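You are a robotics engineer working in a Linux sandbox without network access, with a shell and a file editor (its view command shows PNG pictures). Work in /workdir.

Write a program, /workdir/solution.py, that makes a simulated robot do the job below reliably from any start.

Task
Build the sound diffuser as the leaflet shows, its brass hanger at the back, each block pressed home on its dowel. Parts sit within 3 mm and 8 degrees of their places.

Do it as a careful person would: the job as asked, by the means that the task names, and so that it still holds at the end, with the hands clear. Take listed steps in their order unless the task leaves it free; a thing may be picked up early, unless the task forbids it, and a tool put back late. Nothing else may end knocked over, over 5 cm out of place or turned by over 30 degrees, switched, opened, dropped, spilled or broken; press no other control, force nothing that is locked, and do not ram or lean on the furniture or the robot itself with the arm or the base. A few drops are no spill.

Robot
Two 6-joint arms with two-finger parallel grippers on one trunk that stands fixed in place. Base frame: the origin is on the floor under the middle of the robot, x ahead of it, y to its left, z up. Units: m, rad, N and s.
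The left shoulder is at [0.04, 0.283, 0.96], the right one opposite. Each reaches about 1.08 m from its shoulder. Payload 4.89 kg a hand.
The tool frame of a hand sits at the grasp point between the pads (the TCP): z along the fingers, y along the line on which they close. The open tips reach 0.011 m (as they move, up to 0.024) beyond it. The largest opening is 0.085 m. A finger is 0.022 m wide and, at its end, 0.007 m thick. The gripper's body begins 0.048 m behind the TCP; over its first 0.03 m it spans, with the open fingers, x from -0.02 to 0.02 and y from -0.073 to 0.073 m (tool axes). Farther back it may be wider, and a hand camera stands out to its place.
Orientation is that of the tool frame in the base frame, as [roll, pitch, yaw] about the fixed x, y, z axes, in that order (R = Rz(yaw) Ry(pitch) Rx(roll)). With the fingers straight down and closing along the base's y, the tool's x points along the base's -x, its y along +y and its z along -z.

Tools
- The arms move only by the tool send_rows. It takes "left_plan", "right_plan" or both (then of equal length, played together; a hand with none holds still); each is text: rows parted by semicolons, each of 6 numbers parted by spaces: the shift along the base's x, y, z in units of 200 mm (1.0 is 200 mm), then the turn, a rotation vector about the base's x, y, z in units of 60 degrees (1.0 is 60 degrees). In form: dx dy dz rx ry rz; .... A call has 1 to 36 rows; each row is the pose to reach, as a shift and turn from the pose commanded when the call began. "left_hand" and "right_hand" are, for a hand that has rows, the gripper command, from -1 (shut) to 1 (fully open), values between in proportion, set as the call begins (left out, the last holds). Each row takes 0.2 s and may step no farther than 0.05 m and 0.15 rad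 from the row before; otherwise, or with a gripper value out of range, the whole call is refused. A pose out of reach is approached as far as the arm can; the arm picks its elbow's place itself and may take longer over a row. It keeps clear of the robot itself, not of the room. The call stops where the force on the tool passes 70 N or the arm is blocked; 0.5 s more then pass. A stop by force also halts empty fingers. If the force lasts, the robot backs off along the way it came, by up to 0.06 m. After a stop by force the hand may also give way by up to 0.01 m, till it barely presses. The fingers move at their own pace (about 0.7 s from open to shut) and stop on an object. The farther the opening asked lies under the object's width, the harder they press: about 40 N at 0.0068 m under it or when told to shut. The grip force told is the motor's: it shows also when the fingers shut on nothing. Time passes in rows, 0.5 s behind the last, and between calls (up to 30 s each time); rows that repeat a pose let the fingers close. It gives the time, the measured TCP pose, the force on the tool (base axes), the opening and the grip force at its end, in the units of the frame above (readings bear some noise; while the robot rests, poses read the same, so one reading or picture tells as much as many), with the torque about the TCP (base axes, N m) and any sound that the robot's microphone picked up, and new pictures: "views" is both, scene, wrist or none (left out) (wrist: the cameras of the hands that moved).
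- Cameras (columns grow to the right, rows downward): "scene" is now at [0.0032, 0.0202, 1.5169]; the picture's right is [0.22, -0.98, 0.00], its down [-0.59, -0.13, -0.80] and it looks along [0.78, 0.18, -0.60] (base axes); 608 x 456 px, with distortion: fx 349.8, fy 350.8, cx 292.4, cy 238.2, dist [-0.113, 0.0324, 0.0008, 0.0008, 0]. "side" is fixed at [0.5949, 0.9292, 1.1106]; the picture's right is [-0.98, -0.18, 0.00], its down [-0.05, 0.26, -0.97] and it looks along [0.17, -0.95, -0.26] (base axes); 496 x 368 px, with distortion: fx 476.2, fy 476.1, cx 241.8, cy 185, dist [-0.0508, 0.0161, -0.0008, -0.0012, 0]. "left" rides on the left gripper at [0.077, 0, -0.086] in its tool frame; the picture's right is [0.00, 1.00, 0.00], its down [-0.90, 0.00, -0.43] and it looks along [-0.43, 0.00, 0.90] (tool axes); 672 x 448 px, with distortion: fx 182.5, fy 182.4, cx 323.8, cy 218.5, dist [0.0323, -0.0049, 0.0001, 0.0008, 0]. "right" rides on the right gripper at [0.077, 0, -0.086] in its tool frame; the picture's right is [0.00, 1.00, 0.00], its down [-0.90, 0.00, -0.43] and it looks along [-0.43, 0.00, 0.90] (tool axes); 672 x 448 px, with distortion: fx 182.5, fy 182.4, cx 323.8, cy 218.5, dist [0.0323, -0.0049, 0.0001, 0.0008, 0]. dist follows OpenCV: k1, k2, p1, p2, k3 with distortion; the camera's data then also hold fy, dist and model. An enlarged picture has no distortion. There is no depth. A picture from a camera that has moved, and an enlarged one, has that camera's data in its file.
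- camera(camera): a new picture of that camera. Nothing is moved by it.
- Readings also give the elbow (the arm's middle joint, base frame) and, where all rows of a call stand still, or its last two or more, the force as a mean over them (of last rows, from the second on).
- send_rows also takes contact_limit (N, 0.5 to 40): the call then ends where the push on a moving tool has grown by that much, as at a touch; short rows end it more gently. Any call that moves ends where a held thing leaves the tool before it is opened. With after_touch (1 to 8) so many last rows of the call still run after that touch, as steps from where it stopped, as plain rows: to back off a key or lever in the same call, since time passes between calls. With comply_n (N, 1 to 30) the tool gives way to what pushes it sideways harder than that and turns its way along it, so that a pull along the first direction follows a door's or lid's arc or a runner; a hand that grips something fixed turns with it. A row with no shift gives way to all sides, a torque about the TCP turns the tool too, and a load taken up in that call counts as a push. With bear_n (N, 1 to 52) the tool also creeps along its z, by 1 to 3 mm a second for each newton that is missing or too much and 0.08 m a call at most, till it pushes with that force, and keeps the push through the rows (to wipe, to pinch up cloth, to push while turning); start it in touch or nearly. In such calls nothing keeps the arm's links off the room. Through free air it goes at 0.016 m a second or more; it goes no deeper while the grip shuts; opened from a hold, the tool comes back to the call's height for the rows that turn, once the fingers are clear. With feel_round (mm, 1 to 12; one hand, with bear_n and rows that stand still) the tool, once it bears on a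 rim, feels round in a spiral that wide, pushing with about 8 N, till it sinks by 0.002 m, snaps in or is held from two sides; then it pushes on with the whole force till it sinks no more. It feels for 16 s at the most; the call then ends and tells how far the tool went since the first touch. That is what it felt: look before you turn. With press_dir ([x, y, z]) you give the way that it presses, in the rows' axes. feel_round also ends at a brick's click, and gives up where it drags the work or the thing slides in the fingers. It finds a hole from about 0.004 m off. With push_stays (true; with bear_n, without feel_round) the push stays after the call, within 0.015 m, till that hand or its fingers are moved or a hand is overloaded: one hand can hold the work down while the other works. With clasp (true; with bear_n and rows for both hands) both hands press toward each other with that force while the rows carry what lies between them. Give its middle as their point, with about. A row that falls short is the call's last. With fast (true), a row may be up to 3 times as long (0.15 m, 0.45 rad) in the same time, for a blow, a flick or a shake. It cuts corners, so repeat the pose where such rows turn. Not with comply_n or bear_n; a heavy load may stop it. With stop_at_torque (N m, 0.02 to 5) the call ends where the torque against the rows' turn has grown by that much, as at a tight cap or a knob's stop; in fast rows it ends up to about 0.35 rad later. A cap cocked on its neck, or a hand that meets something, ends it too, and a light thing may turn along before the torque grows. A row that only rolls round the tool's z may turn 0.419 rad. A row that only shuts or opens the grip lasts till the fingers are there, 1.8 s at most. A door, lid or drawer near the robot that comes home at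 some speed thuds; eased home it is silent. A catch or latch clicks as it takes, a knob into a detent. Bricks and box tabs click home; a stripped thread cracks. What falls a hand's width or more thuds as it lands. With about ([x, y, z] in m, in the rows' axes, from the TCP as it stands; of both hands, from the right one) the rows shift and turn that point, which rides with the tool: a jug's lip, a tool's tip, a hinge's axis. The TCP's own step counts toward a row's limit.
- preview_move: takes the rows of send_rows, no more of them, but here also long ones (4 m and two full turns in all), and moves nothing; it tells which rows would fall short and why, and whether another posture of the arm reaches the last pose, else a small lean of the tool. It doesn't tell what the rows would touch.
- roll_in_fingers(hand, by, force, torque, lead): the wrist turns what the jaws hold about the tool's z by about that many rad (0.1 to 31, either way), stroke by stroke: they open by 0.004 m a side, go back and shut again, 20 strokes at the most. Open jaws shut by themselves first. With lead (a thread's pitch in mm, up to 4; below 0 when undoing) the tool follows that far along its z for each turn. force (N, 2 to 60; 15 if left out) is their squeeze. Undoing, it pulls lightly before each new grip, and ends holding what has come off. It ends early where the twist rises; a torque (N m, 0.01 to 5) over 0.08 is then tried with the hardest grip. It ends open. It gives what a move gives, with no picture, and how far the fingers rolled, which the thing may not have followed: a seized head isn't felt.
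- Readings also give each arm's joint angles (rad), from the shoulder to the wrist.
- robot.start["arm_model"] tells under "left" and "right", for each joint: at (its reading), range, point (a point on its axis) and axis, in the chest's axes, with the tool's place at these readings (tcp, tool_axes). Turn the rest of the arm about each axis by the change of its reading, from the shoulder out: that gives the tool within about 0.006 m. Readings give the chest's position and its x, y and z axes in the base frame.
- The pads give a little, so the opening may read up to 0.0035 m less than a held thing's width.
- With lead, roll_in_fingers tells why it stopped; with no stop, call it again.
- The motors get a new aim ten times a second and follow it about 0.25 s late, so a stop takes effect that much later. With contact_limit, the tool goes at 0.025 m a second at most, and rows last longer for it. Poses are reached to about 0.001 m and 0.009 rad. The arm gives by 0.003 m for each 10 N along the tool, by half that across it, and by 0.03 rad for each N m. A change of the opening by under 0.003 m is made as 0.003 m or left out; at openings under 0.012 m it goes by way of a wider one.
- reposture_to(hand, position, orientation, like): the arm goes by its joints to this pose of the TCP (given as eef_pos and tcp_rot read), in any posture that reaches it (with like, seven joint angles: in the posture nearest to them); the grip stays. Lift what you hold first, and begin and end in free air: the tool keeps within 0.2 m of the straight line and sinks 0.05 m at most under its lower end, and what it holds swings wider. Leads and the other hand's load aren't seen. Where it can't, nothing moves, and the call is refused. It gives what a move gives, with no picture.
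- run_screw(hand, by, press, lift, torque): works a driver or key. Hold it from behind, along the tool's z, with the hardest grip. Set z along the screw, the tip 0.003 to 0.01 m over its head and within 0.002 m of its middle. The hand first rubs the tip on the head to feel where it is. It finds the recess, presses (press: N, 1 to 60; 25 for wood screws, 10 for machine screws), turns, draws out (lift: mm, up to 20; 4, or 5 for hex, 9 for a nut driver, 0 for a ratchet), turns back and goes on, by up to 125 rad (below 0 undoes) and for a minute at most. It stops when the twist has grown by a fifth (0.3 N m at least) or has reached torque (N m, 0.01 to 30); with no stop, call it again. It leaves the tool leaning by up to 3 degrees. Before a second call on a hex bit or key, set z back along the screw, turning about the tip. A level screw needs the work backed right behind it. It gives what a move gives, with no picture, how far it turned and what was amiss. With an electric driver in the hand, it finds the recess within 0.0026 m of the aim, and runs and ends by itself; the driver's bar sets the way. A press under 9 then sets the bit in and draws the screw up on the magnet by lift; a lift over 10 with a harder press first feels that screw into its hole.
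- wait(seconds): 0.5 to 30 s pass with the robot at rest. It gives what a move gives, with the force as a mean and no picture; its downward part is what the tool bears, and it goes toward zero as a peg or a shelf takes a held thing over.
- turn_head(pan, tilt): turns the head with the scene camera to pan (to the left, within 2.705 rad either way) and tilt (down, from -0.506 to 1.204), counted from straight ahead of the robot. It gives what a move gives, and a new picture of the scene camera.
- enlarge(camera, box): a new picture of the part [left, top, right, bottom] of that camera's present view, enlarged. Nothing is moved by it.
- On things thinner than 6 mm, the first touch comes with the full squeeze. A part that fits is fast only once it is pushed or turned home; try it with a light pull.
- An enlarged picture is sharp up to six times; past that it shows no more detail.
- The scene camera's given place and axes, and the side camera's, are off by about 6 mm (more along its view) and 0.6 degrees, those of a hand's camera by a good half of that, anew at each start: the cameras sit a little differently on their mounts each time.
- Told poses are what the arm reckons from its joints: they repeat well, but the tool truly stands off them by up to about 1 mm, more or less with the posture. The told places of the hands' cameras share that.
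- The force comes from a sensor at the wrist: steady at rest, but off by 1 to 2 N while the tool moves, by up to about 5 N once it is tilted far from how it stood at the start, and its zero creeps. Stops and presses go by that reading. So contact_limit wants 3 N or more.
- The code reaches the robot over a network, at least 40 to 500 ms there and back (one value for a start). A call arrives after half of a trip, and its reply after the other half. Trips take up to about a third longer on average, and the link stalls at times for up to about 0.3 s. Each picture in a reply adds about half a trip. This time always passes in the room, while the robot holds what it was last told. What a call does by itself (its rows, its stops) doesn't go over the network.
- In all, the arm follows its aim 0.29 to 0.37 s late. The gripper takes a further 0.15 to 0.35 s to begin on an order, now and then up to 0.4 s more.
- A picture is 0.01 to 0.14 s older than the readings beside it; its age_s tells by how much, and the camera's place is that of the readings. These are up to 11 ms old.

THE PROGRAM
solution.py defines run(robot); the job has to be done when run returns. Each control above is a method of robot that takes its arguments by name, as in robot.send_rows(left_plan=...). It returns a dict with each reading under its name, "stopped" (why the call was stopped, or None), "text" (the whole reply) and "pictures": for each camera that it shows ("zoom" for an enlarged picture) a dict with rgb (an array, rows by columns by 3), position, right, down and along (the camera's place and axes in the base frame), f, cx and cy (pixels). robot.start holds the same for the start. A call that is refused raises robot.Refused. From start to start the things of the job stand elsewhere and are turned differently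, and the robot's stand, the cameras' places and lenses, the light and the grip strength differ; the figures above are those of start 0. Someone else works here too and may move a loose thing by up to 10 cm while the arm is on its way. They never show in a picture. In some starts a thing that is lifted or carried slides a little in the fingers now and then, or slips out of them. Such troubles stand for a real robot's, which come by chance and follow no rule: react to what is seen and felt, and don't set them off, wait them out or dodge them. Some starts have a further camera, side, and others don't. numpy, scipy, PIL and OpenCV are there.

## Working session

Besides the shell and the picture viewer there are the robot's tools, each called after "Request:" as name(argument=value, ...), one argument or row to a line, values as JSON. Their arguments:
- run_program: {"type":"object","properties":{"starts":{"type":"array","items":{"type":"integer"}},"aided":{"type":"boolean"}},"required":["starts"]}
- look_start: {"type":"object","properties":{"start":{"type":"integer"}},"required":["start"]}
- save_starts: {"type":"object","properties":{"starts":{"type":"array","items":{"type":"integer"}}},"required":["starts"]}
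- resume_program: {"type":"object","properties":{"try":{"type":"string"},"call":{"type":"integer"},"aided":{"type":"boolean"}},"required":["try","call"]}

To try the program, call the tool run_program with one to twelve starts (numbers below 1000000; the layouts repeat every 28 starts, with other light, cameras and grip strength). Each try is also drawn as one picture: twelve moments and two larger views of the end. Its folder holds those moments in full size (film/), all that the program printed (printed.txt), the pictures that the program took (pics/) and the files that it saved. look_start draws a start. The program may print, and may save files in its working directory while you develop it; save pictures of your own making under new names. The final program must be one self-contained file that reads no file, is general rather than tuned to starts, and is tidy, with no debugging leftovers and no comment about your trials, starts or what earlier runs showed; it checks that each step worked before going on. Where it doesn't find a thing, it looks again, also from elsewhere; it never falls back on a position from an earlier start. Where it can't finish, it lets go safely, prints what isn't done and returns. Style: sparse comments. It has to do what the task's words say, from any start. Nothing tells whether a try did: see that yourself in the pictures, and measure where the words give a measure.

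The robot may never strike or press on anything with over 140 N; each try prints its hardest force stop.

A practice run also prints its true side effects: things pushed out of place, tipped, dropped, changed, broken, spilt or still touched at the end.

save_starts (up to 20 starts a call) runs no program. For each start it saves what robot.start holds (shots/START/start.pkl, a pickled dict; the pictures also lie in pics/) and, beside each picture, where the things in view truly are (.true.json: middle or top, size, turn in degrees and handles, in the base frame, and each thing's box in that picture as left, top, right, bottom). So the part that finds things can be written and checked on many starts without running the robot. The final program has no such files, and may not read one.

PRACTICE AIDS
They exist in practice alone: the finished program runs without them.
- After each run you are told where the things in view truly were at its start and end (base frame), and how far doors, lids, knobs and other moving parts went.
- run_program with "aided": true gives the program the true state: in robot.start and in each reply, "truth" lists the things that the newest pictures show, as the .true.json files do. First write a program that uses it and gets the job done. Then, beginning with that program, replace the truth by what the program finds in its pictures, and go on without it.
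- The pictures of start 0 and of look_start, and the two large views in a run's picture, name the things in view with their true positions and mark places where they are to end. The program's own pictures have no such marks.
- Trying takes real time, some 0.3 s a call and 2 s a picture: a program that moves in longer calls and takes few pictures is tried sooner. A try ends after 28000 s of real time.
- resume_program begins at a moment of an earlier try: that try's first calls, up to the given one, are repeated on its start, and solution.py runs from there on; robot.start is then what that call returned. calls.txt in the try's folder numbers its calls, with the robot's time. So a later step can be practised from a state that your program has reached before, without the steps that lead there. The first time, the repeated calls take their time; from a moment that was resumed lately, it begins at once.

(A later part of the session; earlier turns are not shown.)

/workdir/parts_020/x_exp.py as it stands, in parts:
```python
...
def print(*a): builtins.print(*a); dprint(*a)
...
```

Request:
run_program(
  starts=[140010,210011,280012,350013,420014,490015,560016,630017,700018,770019,840020,910022],
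)

```text
start 140010: the program ran to its end; ended at 619 s after 272 calls; force stops 0; side effects: none; picture: runs/021_start140010/film.png
truly, at the start (base frame, m): diffuser block middle [0.701, -0.037, 0.771], turned 180.0 degrees; diffuser block middle [0.904, -0.115, 0.773], turned -177.0 degrees; diffuser block middle [0.733, 0.05, 0.769], turned -90.0 degrees; diffuser block middle [0.756, -0.134, 0.773], turned -58.0 degrees; diffuser block middle [0.678, -0.101, 0.764], turned -135.0 degrees; diffuser block middle [0.802, -0.265, 0.789], turned -89.0 degrees; diffuser block middle [0.743, 0.448, 0.76], turned 109.0 degrees; diffuser block middle [0.871, 0.225, 0.799], turned -88.0 degrees; diffuser block middle [0.802, 0.225, 0.779], turned -87.0 degrees; diffuser block middle [0.871, 0.295, 0.799], turned -93.0 degrees; diffuser block middle [0.654, 0.173, 0.76], turned 40.0 degrees; diffuser block middle [0.789, -0.206, 0.773], turned 88.0 degrees; diffuser block middle [0.665, -0.179, 0.764], turned 170.0 degrees; diffuser block middle [0.704, 0.251, 0.768], turned -38.0 degrees; diffuser block middle [0.802, 0.295, 0.789], turned -91.0 degrees; diffuser block middle [0.92, -0.211, 0.773], turned -175.0 degrees
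truly, at the end (base frame, m): diffuser block middle [0.83, -0.031, 0.797], turned 180.0 degrees; diffuser block middle [0.83, 0.089, 0.817], turned 179.0 degrees; diffuser block middle [0.95, -0.031, 0.787], turned -90.0 degrees; diffuser block middle [0.91, -0.031, 0.807], turned 180.0 degrees; diffuser block middle [0.87, 0.009, 0.797], turned 180.0 degrees; diffuser block middle [0.95, 0.049, 0.807], turned -91.0 degrees; diffuser block middle [0.91, 0.129, 0.787], turned 0.0 degrees; diffuser block middle [0.95, 0.129, 0.817], turned -90.0 degrees; diffuser block middle [0.83, 0.129, 0.797], turned -90.0 degrees; diffuser block middle [0.87, 0.049, 0.817], turned -90.0 degrees; diffuser block middle [0.87, 0.089, 0.787], turned 89.0 degrees; diffuser block middle [0.83, 0.009, 0.807], turned 180.0 degrees; diffuser block middle [0.95, 0.089, 0.797], turned 179.0 degrees; diffuser block middle [0.83, 0.049, 0.787], turned -1.0 degrees; diffuser block middle [0.91, 0.089, 0.807], turned -90.0 degrees; diffuser block middle [0.95, 0.009, 0.817], turned 180.0 degrees
Done: all blocks are pressed home.

start 210011: the program ran to its end; ended at 599 s after 284 calls; force stops 0; side effects: none; picture: runs/021_start210011/film.png
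truly, at the start (base frame, m): diffuser block middle [0.783, -0.07, 0.779], turned -86.0 degrees; diffuser block middle [0.918, -0.156, 0.773], turned 12.0 degrees; diffuser block middle [0.793, -0.015, 0.769], turned 82.0 degrees; diffuser block middle [0.852, -0.175, 0.789], turned -90.0 degrees; diffuser block middle [0.705, -0.072, 0.764], turned 48.0 degrees; diffuser block middle [0.852, -0.315, 0.789], turned -89.0 degrees; diffuser block middle [0.735, 0.26, 0.764], turned 161.0 degrees; diffuser block middle [0.921, 0.175, 0.799], turned -88.0 degrees; diffuser block middle [0.859, 0.18, 0.773], turned -23.0 degrees; diffuser block middle [0.921, 0.245, 0.799], turned -93.0 degrees; diffuser block middle [0.783, 0.14, 0.769], turned -90.0 degrees; diffuser block middle [0.852, -0.245, 0.789], turned -92.0 degrees; diffuser block middle [0.717, -0.186, 0.764], turned -102.0 degrees; diffuser block middle [0.767, 0.192, 0.769], turned -4.0 degrees; diffuser block middle [0.852, 0.245, 0.789], turned -91.0 degrees; diffuser block middle [0.938, -0.286, 0.773], turned -89.0 degrees
truly, at the end (base frame, m): diffuser block middle [0.961, -0.001, 0.797], turned -90.0 degrees; diffuser block middle [0.921, -0.081, 0.817], turned 180.0 degrees; diffuser block middle [0.881, -0.001, 0.787], turned 0.0 degrees; diffuser block middle [1.001, -0.001, 0.807], turned 0.0 degrees; diffuser block middle [0.921, -0.041, 0.797], turned 180.0 degrees; diffuser block middle [0.881, -0.041, 0.807], turned -90.0 degrees; diffuser block middle [0.921, 0.039, 0.787], turned 180.0 degrees; diffuser block middle [0.921, -0.001, 0.817], turned -90.0 degrees; diffuser block middle [0.881, -0.081, 0.797], turned 180.0 degrees; diffuser block middle [1.001, 0.079, 0.817], turned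 -90.0 degrees; diffuser block middle [0.961, 0.079, 0.787], turned 180.0 degrees; diffuser block middle [0.961, -0.081, 0.807], turned 180.0 degrees; diffuser block middle [0.881, 0.079, 0.797], turned 179.0 degrees; diffuser block middle [0.961, -0.041, 0.787], turned -90.0 degrees; diffuser block middle [0.961, 0.039, 0.807], turned -90.0 degrees; diffuser block middle [1.001, -0.041, 0.817], turned 179.0 degrees
Done: all blocks are pressed home.

start 280012: the program ran to its end; ended at 681 s after 278 calls; force stops 0; side effects: none; picture: runs/021_start280012/film.png
truly, at the start (base frame, m): diffuser block middle [0.783, 0.03, 0.779], turned -86.0 degrees; diffuser block middle [0.921, -0.075, 0.799], turned -92.0 degrees; diffuser block middle [0.798, 0.091, 0.769], turned 126.0 degrees; diffuser block middle [0.852, -0.075, 0.789], turned -90.0 degrees; diffuser block middle [0.709, -0.04, 0.764], turned 158.0 degrees; diffuser block middle [0.852, -0.215, 0.789], turned -89.0 degrees; diffuser block middle [0.716, 0.315, 0.76], turned 20.0 degrees; diffuser block middle [0.921, 0.275, 0.799], turned -88.0 degrees; diffuser block middle [0.849, 0.262, 0.773], turned 31.0 degrees; diffuser block middle [0.921, 0.345, 0.799], turned -93.0 degrees; diffuser block middle [0.783, 0.24, 0.769], turned -90.0 degrees; diffuser block middle [0.852, -0.145, 0.789], turned -92.0 degrees; diffuser block middle [0.731, -0.151, 0.769], turned -160.0 degrees; diffuser block middle [0.783, 0.31, 0.769], turned -87.0 degrees; diffuser block middle [0.852, 0.345, 0.789], turned -91.0 degrees; diffuser block middle [0.969, -0.157, 0.773], turned -81.0 degrees
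truly, at the end (base frame, m): diffuser block middle [0.96, 0.1, 0.797], turned -90.0 degrees; diffuser block middle [1.0, 0.06, 0.817], turned -90.0 degrees; diffuser block middle [0.961, 0.18, 0.787], turned 180.0 degrees; diffuser block middle [1.0, 0.1, 0.807], turned -90.0 degrees; diffuser block middle [0.92, 0.06, 0.797], turned 180.0 degrees; diffuser block middle [0.88, 0.06, 0.807], turned -90.0 degrees; diffuser block middle [0.96, 0.06, 0.787], turned 0.0 degrees; diffuser block middle [0.92, 0.1, 0.817], turned -90.0 degrees; diffuser block middle [0.881, 0.18, 0.797], turned 180.0 degrees; diffuser block middle [0.92, 0.02, 0.817], turned -90.0 degrees; diffuser block middle [0.92, 0.14, 0.787], turned -90.0 degrees; diffuser block middle [0.96, 0.02, 0.807], turned -89.0 degrees; diffuser block middle [1.0, 0.14, 0.797], turned 180.0 degrees; diffuser block middle [0.88, 0.1, 0.787], turned -90.0 degrees; diffuser block middle [0.96, 0.14, 0.807], turned -90.0 degrees; diffuser block middle [0.88, 0.14, 0.817], turned -180.0 degrees
a red block doesn't show where it was; looking again
Done: all blocks are pressed home.

start 350013: the program ran to its end; ended at 680 s after 297 calls; force stops 0; side effects: none; picture: runs/021_start350013/film.png
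truly, at the start (base frame, m): diffuser block middle [0.713, 0.068, 0.764], turned -147.0 degrees; diffuser block middle [0.978, 0.002, 0.773], turned -2.0 degrees; diffuser block middle [0.762, 0.183, 0.769], turned 84.0 degrees; diffuser block middle [0.856, 0.0, 0.773], turned 178.0 degrees; diffuser block middle [0.783, 0.01, 0.779], turned -91.0 degrees; diffuser block middle [0.805, -0.163, 0.773], turned -12.0 degrees; diffuser block middle [0.703, 0.454, 0.76], turned 133.0 degrees; diffuser block middle [0.921, 0.325, 0.799], turned -88.0 degrees; diffuser block middle [0.837, 0.301, 0.773], turned 172.0 degrees; diffuser block middle [0.921, 0.395, 0.799], turned -93.0 degrees; diffuser block middle [0.783, 0.29, 0.769], turned -90.0 degrees; diffuser block middle [0.868, -0.103, 0.773], turned 156.0 degrees; diffuser block middle [0.783, -0.06, 0.779], turned -93.0 degrees; diffuser block middle [0.778, 0.368, 0.769], turned 92.0 degrees; diffuser block middle [0.861, 0.365, 0.773], turned 48.0 degrees; diffuser block middle [0.965, -0.118, 0.773], turned 119.0 degrees
truly, at the end (base frame, m): diffuser block middle [0.92, 0.111, 0.797], turned -180.0 degrees; diffuser block middle [1.0, 0.111, 0.817], turned -179.0 degrees; diffuser block middle [0.96, 0.231, 0.787], turned 90.0 degrees; diffuser block middle [0.92, 0.231, 0.807], turned -180.0 degrees; diffuser block middle [1.0, 0.191, 0.797], turned -90.0 degrees; diffuser block middle [0.96, 0.191, 0.807], turned -180.0 degrees; diffuser block middle [0.96, 0.111, 0.787], turned 90.0 degrees; diffuser block middle [0.92, 0.151, 0.817], turned -90.0 degrees; diffuser block middle [0.88, 0.071, 0.797], turned -180.0 degrees; diffuser block middle [1.0, 0.231, 0.817], turned -90.0 degrees; diffuser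 block middle [0.92, 0.191, 0.787], turned -90.0 degrees; diffuser block middle [0.96, 0.071, 0.807], turned -180.0 degrees; diffuser block middle [0.96, 0.151, 0.797], turned -90.0 degrees; diffuser block middle [0.88, 0.151, 0.787], turned 90.0 degrees; diffuser block middle [1.0, 0.151, 0.807], turned 180.0 degrees; diffuser block middle [0.88, 0.191, 0.817], turned -180.0 degrees
a move was stopped (stopped in row 6 (left hand): the held thing left the tool; the commanded pose is now the measured one); looking again
Done: all blocks are pressed home.

start 420014: the program ran to its end; ended at 822 s after 357 calls; force stops 0; side effects: none; picture: runs/021_start420014/film.png
truly, at the start (base frame, m): diffuser block middle [0.733, -0.12, 0.779], turned -86.0 degrees; diffuser block middle [0.934, -0.225, 0.773], turned -57.0 degrees; diffuser block middle [0.712, -0.039, 0.769], turned -147.0 degrees; diffuser block middle [0.802, -0.225, 0.789], turned -90.0 degrees; diffuser block middle [0.733, -0.19, 0.779], turned -91.0 degrees; diffuser block middle [0.802, -0.365, 0.789], turned -89.0 degrees; diffuser block middle [0.685, 0.269, 0.764], turned 116.0 degrees; diffuser block middle [0.882, 0.106, 0.773], turned -26.0 degrees; diffuser block middle [0.813, 0.11, 0.773], turned 70.0 degrees; diffuser block middle [0.871, 0.195, 0.799], turned -93.0 degrees; diffuser block middle [0.663, 0.143, 0.76], turned 42.0 degrees; diffuser block middle [0.808, -0.311, 0.773], turned -173.0 degrees; diffuser block middle [0.685, -0.265, 0.769], turned -180.0 degrees; diffuser block middle [0.733, 0.16, 0.769], turned -87.0 degrees; diffuser block middle [0.785, 0.224, 0.773], turned 100.0 degrees; diffuser block middle [0.901, -0.294, 0.773],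 turned 37.0 degrees
truly, at the end (base frame, m): diffuser block middle [0.91, -0.05, 0.797], turned -91.0 degrees; diffuser block middle [0.87, -0.13, 0.817], turned 180.0 degrees; diffuser block middle [0.95, -0.13, 0.787], turned -90.0 degrees; diffuser block middle [0.95, -0.05, 0.807], turned -90.0 degrees; diffuser block middle [0.87, -0.09, 0.797], turned -90.0 degrees; diffuser block middle [0.911, -0.01, 0.807], turned -91.0 degrees; diffuser block middle [0.83, -0.05, 0.787], turned 90.0 degrees; diffuser block middle [0.831, -0.01, 0.817], turned 180.0 degrees; diffuser block middle [0.831, 0.03, 0.797], turned 180.0 degrees; diffuser block middle [0.951, 0.03, 0.817], turned -90.0 degrees; diffuser block middle [0.871, -0.01, 0.787], turned 0.0 degrees; diffuser block middle [0.91, -0.13, 0.807], turned 89.0 degrees; diffuser block middle [0.951, -0.01, 0.797], turned 179.0 degrees; diffuser block middle [0.911, 0.03, 0.787], turned 180.0 degrees; diffuser block middle [0.871, 0.03, 0.807], turned -180.0 degrees; diffuser block middle [0.87, -0.05, 0.817], turned 180.0 degrees
a move was stopped (stopped in row 7 (right hand): the held thing left the tool; the commanded pose is now the measured one); looking again
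a move was stopped (stopped in row 5 (left hand): the held thing left the tool; the commanded pose is now the measured one); looking again
a move was stopped (stopped in row 5 (left hand): the held thing left the tool; the commanded pose is now the measured one); looking again
Done: all blocks are pressed home.

start 490015: the program ran to its end; ended at 591 s after 264 calls; force stops 0; side effects: none; picture: runs/021_start490015/film.png
truly, at the start (base frame, m): diffuser block middle [0.768, -0.061, 0.773], turned -86.0 degrees; diffuser block middle [0.89, -0.156, 0.773], turned -13.0 degrees; diffuser block middle [0.713, -0.006, 0.769], turned 78.0 degrees; diffuser block middle [0.794, -0.158, 0.773], turned -49.0 degrees; diffuser block middle [0.733, -0.14, 0.779], turned -91.0 degrees; diffuser block middle [0.802, -0.315, 0.789], turned -89.0 degrees; diffuser block middle [0.652, 0.227, 0.76], turned 163.0 degrees; diffuser block middle [0.871, 0.175, 0.799], turned -88.0 degrees; diffuser block middle [0.802, 0.175, 0.779], turned -87.0 degrees; diffuser block middle [0.871, 0.245, 0.799], turned -93.0 degrees; diffuser block middle [0.654, 0.145, 0.76], turned 156.0 degrees; diffuser block middle [0.834, -0.227, 0.773], turned -25.0 degrees; diffuser block middle [0.662, -0.19, 0.764], turned 117.0 degrees; diffuser block middle [0.739, 0.177, 0.769], turned 58.0 degrees; diffuser block middle [0.801, 0.256, 0.773], turned 174.0 degrees; diffuser block middle [0.904, -0.219, 0.773], turned -38.0 degrees
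truly, at the end (base frame, m): diffuser block middle [0.83, -0.081, 0.797], turned 180.0 degrees; diffuser block middle [0.95, -0.041, 0.817], turned 180.0 degrees; diffuser block middle [0.87, 0.039, 0.787], turned 90.0 degrees; diffuser block middle [0.87, 0.079, 0.807], turned 180.0 degrees; diffuser block middle [0.91, -0.001, 0.797], turned -90.0 degrees; diffuser block middle [0.91, -0.081, 0.807], turned -90.0 degrees; diffuser block middle [0.91, 0.079, 0.787], turned 90.0 degrees; diffuser block middle [0.95, 0.079, 0.817], turned -90.0 degrees; diffuser block middle [0.83, 0.079, 0.797], turned -90.0 degrees; diffuser block middle [0.87, -0.001, 0.817], turned -90.0 degrees; diffuser block middle [0.83, -0.001, 0.787], turned -180.0 degrees; diffuser block middle [0.83, -0.041, 0.807], turned -180.0 degrees; diffuser block middle [0.95, 0.039, 0.797], turned 180.0 degrees; diffuser block middle [0.95, -0.081, 0.787], turned 0.0 degrees; diffuser block middle [0.95, -0.001, 0.807], turned -179.0 degrees; diffuser block middle [0.83, 0.039, 0.817], turned 180.0 degrees
Done: all blocks are pressed home.

start 560016: the program ran to its end; ended at 697 s after 297 calls; force stops 0; side effects: none; picture: runs/021_start560016/film.png
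truly, at the start (base frame, m): diffuser block middle [0.783, 0.03, 0.779], turned -86.0 degrees; diffuser block middle [0.972, -0.098, 0.773], turned -155.0 degrees; diffuser block middle [0.783, 0.1, 0.769], turned -90.0 degrees; diffuser block middle [0.852, -0.075, 0.789], turned -90.0 degrees; diffuser block middle [0.783, -0.04, 0.779], turned -91.0 degrees; diffuser block middle [0.852, -0.215, 0.789], turned -89.0 degrees; diffuser block middle [0.703, 0.409, 0.76], turned -68.0 degrees; diffuser block middle [0.946, 0.253, 0.773], turned -15.0 degrees; diffuser block middle [0.852, 0.258, 0.773], turned -119.0 degrees; diffuser block middle [0.922, 0.391, 0.773], turned 110.0 degrees; diffuser block middle [0.709, 0.196, 0.76], turned -38.0 degrees; diffuser block middle [0.852, -0.145, 0.789], turned -92.0 degrees; diffuser block middle [0.783, -0.11, 0.779], turned -93.0 degrees; diffuser block middle [0.778, 0.269, 0.769], turned -136.0 degrees; diffuser block middle [0.852, 0.345, 0.789], turned -91.0 degrees; diffuser block middle [0.971, -0.162, 0.773], turned -136.0 degrees
truly, at the end (base frame, m): diffuser block middle [1.0, 0.139, 0.797], turned -90.0 degrees; diffuser block middle [1.0, 0.059, 0.817], turned 180.0 degrees; diffuser block middle [0.96, 0.179, 0.787], turned -90.0 degrees; diffuser block middle [0.92, 0.179, 0.807], turned -90.0 degrees; diffuser block middle [0.88, 0.179, 0.797], turned -90.0 degrees; diffuser block middle [0.88, 0.059, 0.807], turned -90.0 degrees; diffuser block middle [1.0, 0.019, 0.787], turned -180.0 degrees; diffuser block middle [1.0, 0.179, 0.817], turned -180.0 degrees; diffuser block middle [0.88, 0.019, 0.797], turned 180.0 degrees; diffuser block middle [0.88, 0.139, 0.817], turned -180.0 degrees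; diffuser block middle [0.96, 0.059, 0.787], turned -90.0 degrees; diffuser block middle [0.96, 0.019, 0.807], turned -90.0 degrees; diffuser block middle [0.96, 0.099, 0.797], turned -90.0 degrees; diffuser block middle [0.92, 0.139, 0.787], turned 180.0 degrees; diffuser block middle [0.96, 0.139, 0.807], turned -90.0 degrees; diffuser block middle [0.92, 0.099, 0.817], turned 180.0 degrees
a natural block doesn't show where it was; looking again
a move was stopped (stopped in row 5 (left hand): the held thing left the tool; the commanded pose is now the measured one); looking again
Done: all blocks are pressed home.

start 630017: the program ran to its end; ended at 682 s after 308 calls; force stops 0; side effects: none; picture: runs/021_start630017/film.png
truly, at the start (base frame, m): diffuser block middle [0.677, 0.034, 0.764], turned -149.0 degrees; diffuser block middle [0.897, -0.066, 0.773], turned 151.0 degrees; diffuser block middle [0.767, 0.135, 0.769], turned 16.0 degrees; diffuser block middle [0.802, -0.075, 0.789], turned -90.0 degrees; diffuser block middle [0.688, -0.032, 0.769], turned -180.0 degrees; diffuser block middle [0.802, -0.215, 0.789], turned -89.0 degrees; diffuser block middle [0.805, 0.509, 0.76], turned 35.0 degrees; diffuser block middle [0.871, 0.275, 0.799], turned -88.0 degrees; diffuser block middle [0.802, 0.275, 0.779], turned -87.0 degrees; diffuser block middle [0.871, 0.345, 0.799], turned -93.0 degrees; diffuser block middle [0.649, 0.244, 0.76], turned -20.0 degrees; diffuser block middle [0.802, -0.145, 0.789], turned -92.0 degrees; diffuser block middle [0.744, -0.124, 0.773], turned 161.0 degrees; diffuser block middle [0.726, 0.272, 0.769], turned -135.0 degrees; diffuser block middle [0.802, 0.345, 0.789],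 turned -91.0 degrees; diffuser block middle [0.862, -0.162, 0.773], turned 34.0 degrees
truly, at the end (base frame, m): diffuser block middle [0.83, 0.02, 0.797], turned 179.0 degrees; diffuser block middle [0.87, 0.02, 0.817], turned 90.0 degrees; diffuser block middle [0.91, 0.18, 0.787], turned 0.0 degrees; diffuser block middle [0.95, 0.1, 0.807], turned -91.0 degrees; diffuser block middle [0.83, 0.18, 0.797], turned 180.0 degrees; diffuser block middle [0.87, 0.18, 0.807], turned 0.0 degrees; diffuser block middle [0.87, 0.14, 0.787], turned 0.0 degrees; diffuser block middle [0.95, 0.06, 0.817], turned -90.0 degrees; diffuser block middle [0.91, 0.1, 0.797], turned -90.0 degrees; diffuser block middle [0.95, 0.18, 0.817], turned -90.0 degrees; diffuser block middle [0.91, 0.06, 0.787], turned -91.0 degrees; diffuser block middle [0.91, 0.02, 0.807], turned -90.0 degrees; diffuser block middle [0.87, 0.06, 0.797], turned 180.0 degrees; diffuser block middle [0.95, 0.02, 0.787], turned 180.0 degrees; diffuser block middle [0.91, 0.14, 0.807], turned -90.0 degrees; diffuser block middle [0.83, 0.14, 0.817], turned 180.0 degrees
a brown block doesn't show where it was; looking again
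Done: all blocks are pressed home.

start 700018: the program ran to its end; ended at 633 s after 292 calls; force stops 0; side effects: none; picture: runs/021_start700018/film.png
truly, at the start (base frame, m): diffuser block middle [0.783, -0.12, 0.779], turned -86.0 degrees; diffuser block middle [0.967, -0.216, 0.773], turned -118.0 degrees; diffuser block middle [0.783, -0.05, 0.769], turned -90.0 degrees; diffuser block middle [0.88, -0.235, 0.773], turned -68.0 degrees; diffuser block middle [0.707, -0.22, 0.764], turned -88.0 degrees; diffuser block middle [0.852, -0.365, 0.789], turned -89.0 degrees; diffuser block middle [0.704, 0.318, 0.76], turned 51.0 degrees; diffuser block middle [0.932, 0.105, 0.773], turned 35.0 degrees; diffuser block middle [0.852, 0.125, 0.779], turned -87.0 degrees; diffuser block middle [0.921, 0.195, 0.799], turned -93.0 degrees; diffuser block middle [0.783, 0.09, 0.769], turned -90.0 degrees; diffuser block middle [0.852, -0.311, 0.773], turned -26.0 degrees; diffuser block middle [0.783, -0.26, 0.779], turned -93.0 degrees; diffuser block middle [0.71, 0.091, 0.76], turned 177.0 degrees; diffuser block middle [0.852, 0.195, 0.789], turned -91.0 degrees; diffuser block middle [0.907, -0.339, 0.773], turned 65.0 degrees
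truly, at the end (base frame, m): diffuser block middle [1.0, -0.01, 0.797], turned 0.0 degrees; diffuser block middle [1.0, -0.09, 0.817], turned 179.0 degrees; diffuser block middle [1.0, -0.13, 0.787], turned 0.0 degrees; diffuser block middle [0.96, -0.01, 0.807], turned 180.0 degrees; diffuser block middle [0.92, -0.09, 0.797], turned 180.0 degrees; diffuser block middle [0.96, -0.13, 0.807], turned -90.0 degrees; diffuser block middle [0.961, 0.03, 0.787], turned 1.0 degrees; diffuser block middle [0.92, -0.05, 0.817], turned -180.0 degrees; diffuser block middle [0.881, 0.03, 0.797], turned -90.0 degrees; diffuser block middle [0.88, -0.01, 0.817], turned -90.0 degrees; diffuser block middle [0.92, -0.01, 0.787], turned -89.0 degrees; diffuser block middle [1.0, -0.05, 0.807], turned 180.0 degrees; diffuser block middle [0.88, -0.13, 0.797], turned -90.0 degrees; diffuser block middle [0.96, -0.09, 0.787], turned 89.0 degrees; diffuser block middle [0.921, 0.03, 0.807], turned -90.0 degrees; diffuser block middle [0.92, -0.13, 0.817], turned -180.0 degrees
a natural block doesn't show where it was; looking again
Done: all blocks are pressed home.

start 770019: the program ran to its end; ended at 632 s after 284 calls; force stops 0; side effects: none; picture: runs/021_start770019/film.png
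truly, at the start (base frame, m): diffuser block middle [0.791, -0.011, 0.773], turned 43.0 degrees; diffuser block middle [0.993, -0.127, 0.773], turned -49.0 degrees; diffuser block middle [0.783, 0.05, 0.769], turned -90.0 degrees; diffuser block middle [0.852, -0.125, 0.789], turned -90.0 degrees; diffuser block middle [0.779, -0.125, 0.773], turned -116.0 degrees; diffuser block middle [0.852, -0.265, 0.789], turned -89.0 degrees; diffuser block middle [0.759, 0.398, 0.767], turned -89.0 degrees; diffuser block middle [0.921, 0.225, 0.799], turned -88.0 degrees; diffuser block middle [0.852, 0.225, 0.779], turned -87.0 degrees; diffuser block middle [0.921, 0.295, 0.799], turned -93.0 degrees; diffuser block middle [0.709, 0.215, 0.76], turned -129.0 degrees; diffuser block middle [0.862, -0.204, 0.773], turned -38.0 degrees; diffuser block middle [0.796, -0.208, 0.773], turned -24.0 degrees; diffuser block middle [0.792, 0.235, 0.769], turned -133.0 degrees; diffuser block middle [0.852, 0.295, 0.789], turned -91.0 degrees; diffuser block middle [0.941, -0.225, 0.773], turned 73.0 degrees
truly, at the end (base frame, m): diffuser block middle [0.96, 0.05, 0.797], turned -180.0 degrees; diffuser block middle [1.0, 0.01, 0.817], turned 180.0 degrees; diffuser block middle [1.0, -0.03, 0.787], turned 0.0 degrees; diffuser block middle [1.0, 0.05, 0.807], turned -90.0 degrees; diffuser block middle [0.88, 0.13, 0.797], turned 180.0 degrees; diffuser block middle [0.96, -0.03, 0.807], turned -90.0 degrees; diffuser block middle [0.96, 0.01, 0.787], turned -180.0 degrees; diffuser block middle [1.0, 0.13, 0.817], turned -90.0 degrees; diffuser block middle [1.0, 0.09, 0.797], turned 180.0 degrees; diffuser block middle [0.92, 0.05, 0.817], turned -90.0 degrees; diffuser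 block middle [0.96, 0.13, 0.787], turned 180.0 degrees; diffuser block middle [0.88, 0.01, 0.807], turned -180.0 degrees; diffuser block middle [0.88, -0.03, 0.797], turned 180.0 degrees; diffuser block middle [0.92, 0.09, 0.787], turned 180.0 degrees; diffuser block middle [0.92, 0.13, 0.807], turned -90.0 degrees; diffuser block middle [0.92, -0.03, 0.817], turned 180.0 degrees
a natural block doesn't show where it was; looking again
Done: all blocks are pressed home.

start 840020: the program ran to its end; ended at 776 s after 318 calls; force stops 0; side effects: none; picture: runs/021_start840020/film.png
truly, at the start (base frame, m): diffuser block middle [0.661, -0.016, 0.764], turned 132.0 degrees; diffuser block middle [0.871, -0.125, 0.799], turned -92.0 degrees; diffuser block middle [0.733, 0.05, 0.769], turned -90.0 degrees; diffuser block middle [0.802, -0.125, 0.789], turned -90.0 degrees; diffuser block middle [0.656, -0.145, 0.764], turned 73.0 degrees; diffuser block middle [0.802, -0.265, 0.789], turned -89.0 degrees; diffuser block middle [0.677, 0.354, 0.76], turned -80.0 degrees; diffuser block middle [0.871, 0.225, 0.799], turned -88.0 degrees; diffuser block middle [0.802, 0.225, 0.779], turned -87.0 degrees; diffuser block middle [0.871, 0.295, 0.799], turned -93.0 degrees; diffuser block middle [0.662, 0.172, 0.76], turned 101.0 degrees; diffuser block middle [0.802, -0.195, 0.789], turned -92.0 degrees; diffuser block middle [0.744, -0.172, 0.773], turned -87.0 degrees; diffuser block middle [0.703, 0.272, 0.767], turned -144.0 degrees; diffuser block middle [0.802, 0.295, 0.789], turned -91.0 degrees; diffuser block middle [0.907, -0.188, 0.773], turned 14.0 degrees
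truly, at the end (base frame, m): diffuser block middle [0.87, 0.01, 0.797], turned 180.0 degrees; diffuser block middle [0.87, -0.03, 0.817], turned -91.0 degrees; diffuser block middle [0.95, -0.03, 0.787], turned -91.0 degrees; diffuser block middle [0.87, 0.13, 0.807], turned 179.0 degrees; diffuser block middle [0.95, 0.09, 0.797], turned 179.0 degrees; diffuser block middle [0.83, 0.01, 0.807], turned -90.0 degrees; diffuser block middle [0.91, 0.13, 0.787], turned 179.0 degrees; diffuser block middle [0.95, 0.13, 0.817], turned 0.0 degrees; diffuser block middle [0.91, 0.05, 0.797], turned -90.0 degrees; diffuser block middle [0.87, 0.05, 0.817], turned -90.0 degrees; diffuser block middle [0.87, 0.09, 0.787], turned 89.0 degrees; diffuser block middle [0.95, 0.05, 0.807], turned -91.0 degrees; diffuser block middle [0.83, -0.03, 0.797], turned -1.0 degrees; diffuser block middle [0.83, 0.05, 0.787], turned 179.0 degrees; diffuser block middle [0.91, 0.09, 0.807], turned -90.0 degrees; diffuser block middle [0.95, 0.01, 0.817], turned 180.0 degrees
a move was stopped (stopped in row 6 (right hand): the held thing left the tool; the commanded pose is now the measured one); looking again
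a move was stopped (stopped in row 7 (left hand): the held thing left the tool; the commanded pose is now the measured one); looking again
Done: all blocks are pressed home.

start 910022: the program ran to its end; ended at 595 s after 267 calls; force stops 0; side effects: none; picture: runs/021_start910022/film.png
truly, at the start (base frame, m): diffuser block middle [0.783, -0.07, 0.779], turned -86.0 degrees; diffuser block middle [0.921, -0.175, 0.799], turned -92.0 degrees; diffuser block middle [0.783, 0.0, 0.769], turned -90.0 degrees; diffuser block middle [0.844, -0.157, 0.773], turned 136.0 degrees; diffuser block middle [0.708, -0.112, 0.764], turned -124.0 degrees; diffuser block middle [0.894, -0.314, 0.773], turned 18.0 degrees; diffuser block middle [0.712, 0.261, 0.76], turned -120.0 degrees; diffuser block middle [0.921, 0.175, 0.799], turned -88.0 degrees; diffuser block middle [0.852, 0.175, 0.779], turned -87.0 degrees; diffuser block middle [0.921, 0.233, 0.773], turned 148.0 degrees; diffuser block middle [0.715, 0.172, 0.76], turned -72.0 degrees; diffuser block middle [0.852, -0.245, 0.789], turned -92.0 degrees; diffuser block middle [0.718, -0.239, 0.764], turned 64.0 degrees; diffuser block middle [0.783, 0.21, 0.769], turned -87.0 degrees; diffuser block middle [0.852, 0.245, 0.789], turned -91.0 degrees; diffuser block middle [0.921, -0.245, 0.799], turned -93.0 degrees
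truly, at the end (base frame, m): diffuser block middle [0.921, -0.04, 0.797], turned -90.0 degrees; diffuser block middle [0.921, -0.08, 0.817], turned -90.0 degrees; diffuser block middle [0.961, 0.08, 0.787], turned 180.0 degrees; diffuser block middle [1.001, 0.0, 0.807], turned -180.0 degrees; diffuser block middle [0.961, 0.0, 0.797], turned 180.0 degrees; diffuser block middle [0.921, 0.08, 0.807], turned 180.0 degrees; diffuser block middle [0.881, 0.0, 0.787], turned -180.0 degrees; diffuser block middle [1.001, 0.08, 0.817], turned -90.0 degrees; diffuser block middle [0.881, 0.08, 0.797], turned -90.0 degrees; diffuser block middle [1.001, -0.04, 0.817], turned -180.0 degrees; diffuser block middle [1.001, -0.08, 0.787], turned -89.0 degrees; diffuser block middle [0.961, -0.08, 0.807], turned -90.0 degrees; diffuser block middle [1.001, 0.04, 0.797], turned 180.0 degrees; diffuser block middle [0.921, 0.04, 0.787], turned -90.0 degrees; diffuser block middle [0.961, 0.04, 0.807], turned -90.0 degrees; diffuser block middle [0.921, 0.0, 0.817], turned -90.0 degrees
Done: all blocks are pressed home.
```

```bash
cd /workdir; cmp solution.py exp/final_021.py && cmp solution.py runs/021_start140010/solution.py && echo same; for d in runs/021_*; do echo "$d slips $(grep -c 'held thing left' $d/printed.txt) moved $(grep -c "doesn't show" $d/printed.txt) | $(tail -1 $d/printed.txt)"; done
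python - <<'E'
import glob
from PIL import Image, ImageDraw
ds=sorted(glob.glob('/workdir/runs/021_*'))
M=Image.new('RGB',(4*400,3*400))
for i,d in enumerate(ds):
    f=sorted(glob.glob(d+'/film/*.png'))[-1]
    im=Image.open(f).convert('RGB');w,h=im.size
    c=im.crop((w//2-115,h//2-135,w//2+95,h//2+75)).resize((400,400),Image.LANCZOS)
    ImageDraw.Draw(c).text((4,4),d.split('_')[-1],fill=(255,255,0))
    M.paste(c,(400*(i%4),400*(i//4)))
M.save('/workdir/exp/end021.png');print(w,h)
E
ls runs/021_start420014/pics | head -8; ls runs/021_start420014/pics | tail -6
```

```text
same
runs/021_start140010 slips 0 moved 0 | Done: all blocks are pressed home.
runs/021_start210011 slips 0 moved 0 | Done: all blocks are pressed home.
runs/021_start280012 slips 0 moved 1 | Done: all blocks are pressed home.
runs/021_start350013 slips 1 moved 0 | Done: all blocks are pressed home.
runs/021_start420014 slips 3 moved 0 | Done: all blocks are pressed home.
runs/021_start490015 slips 0 moved 0 | Done: all blocks are pressed home.
runs/021_start560016 slips 1 moved 1 | Done: all blocks are pressed home.
runs/021_start630017 slips 0 moved 1 | Done: all blocks are pressed home.
runs/021_start700018 slips 0 moved 1 | Done: all blocks are pressed home.
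runs/021_start770019 slips 0 moved 1 | Done: all blocks are pressed home.
runs/021_start840020 slips 2 moved 0 | Done: all blocks are pressed home.
runs/021_start910022 slips 0 moved 0 | Done: all blocks are pressed home.
640 400
000_left.json
000_left.png
000_right.json
000_right.png
000_scene.json
000_scene.png
000_side.json
000_side.png
396_zoom.json
396_zoom.png
400_zoom.json
400_zoom.png
401_zoom.json
401_zoom.png
```

View /workdir/exp/end021.png

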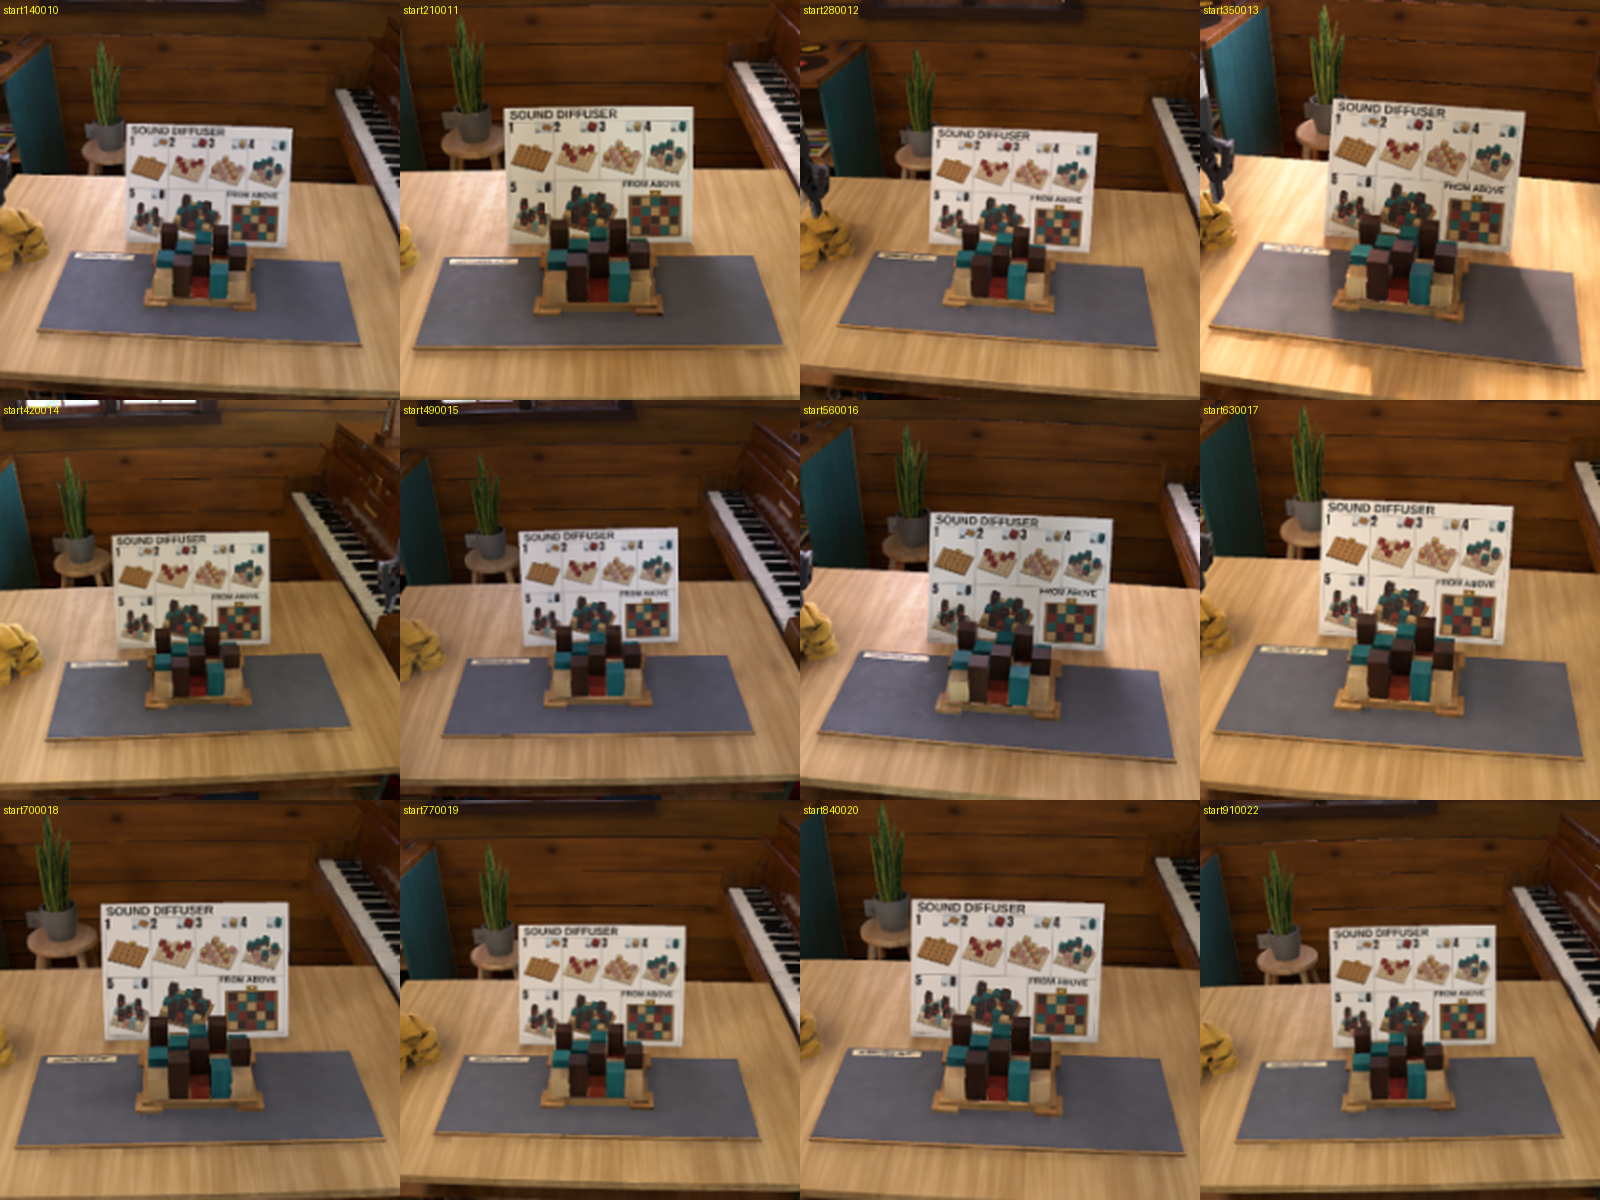

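View /workdir/runs/021_start420014/film.png

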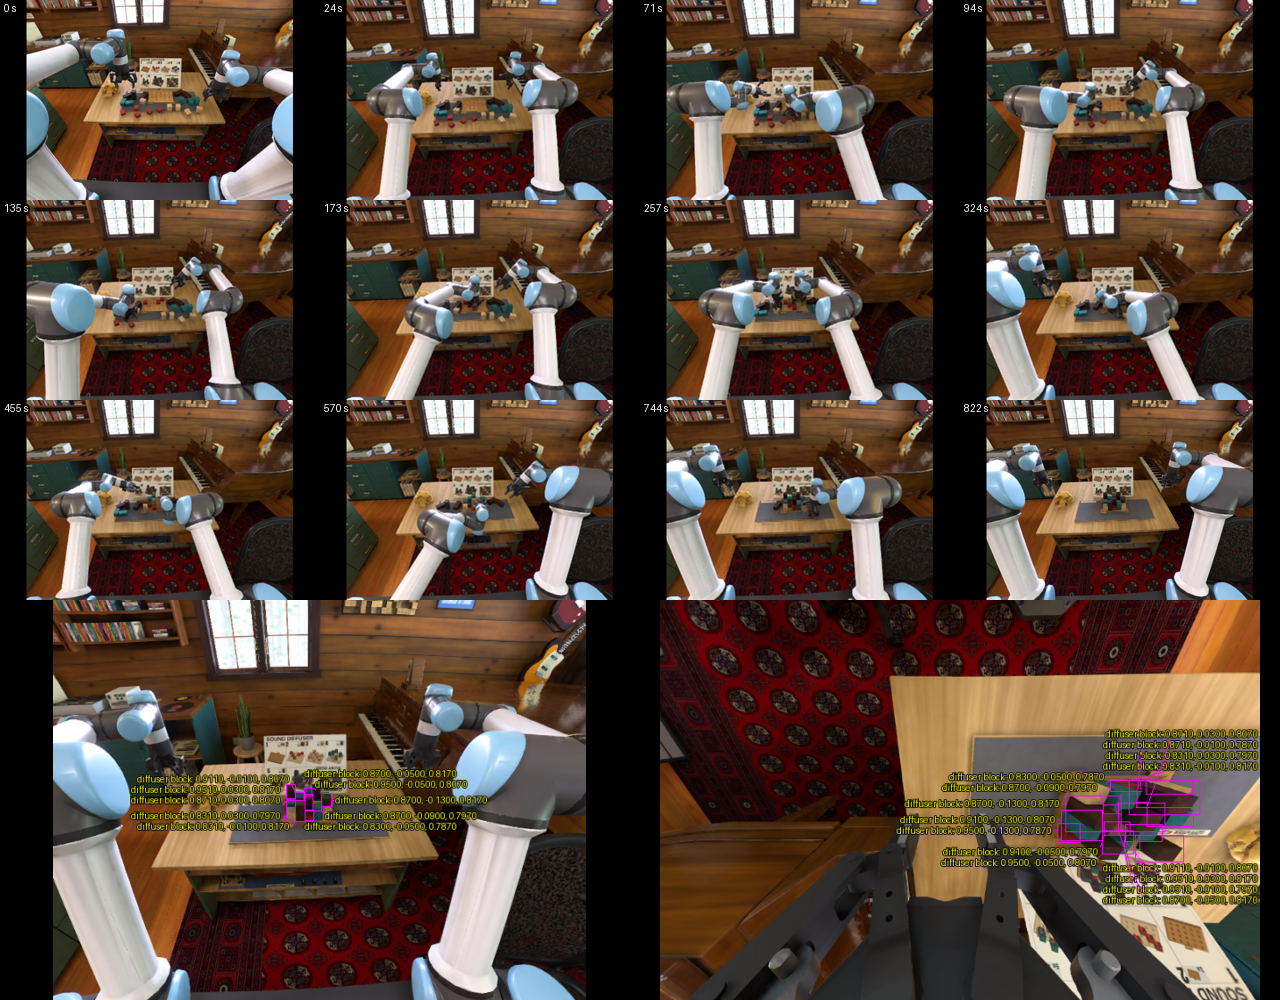

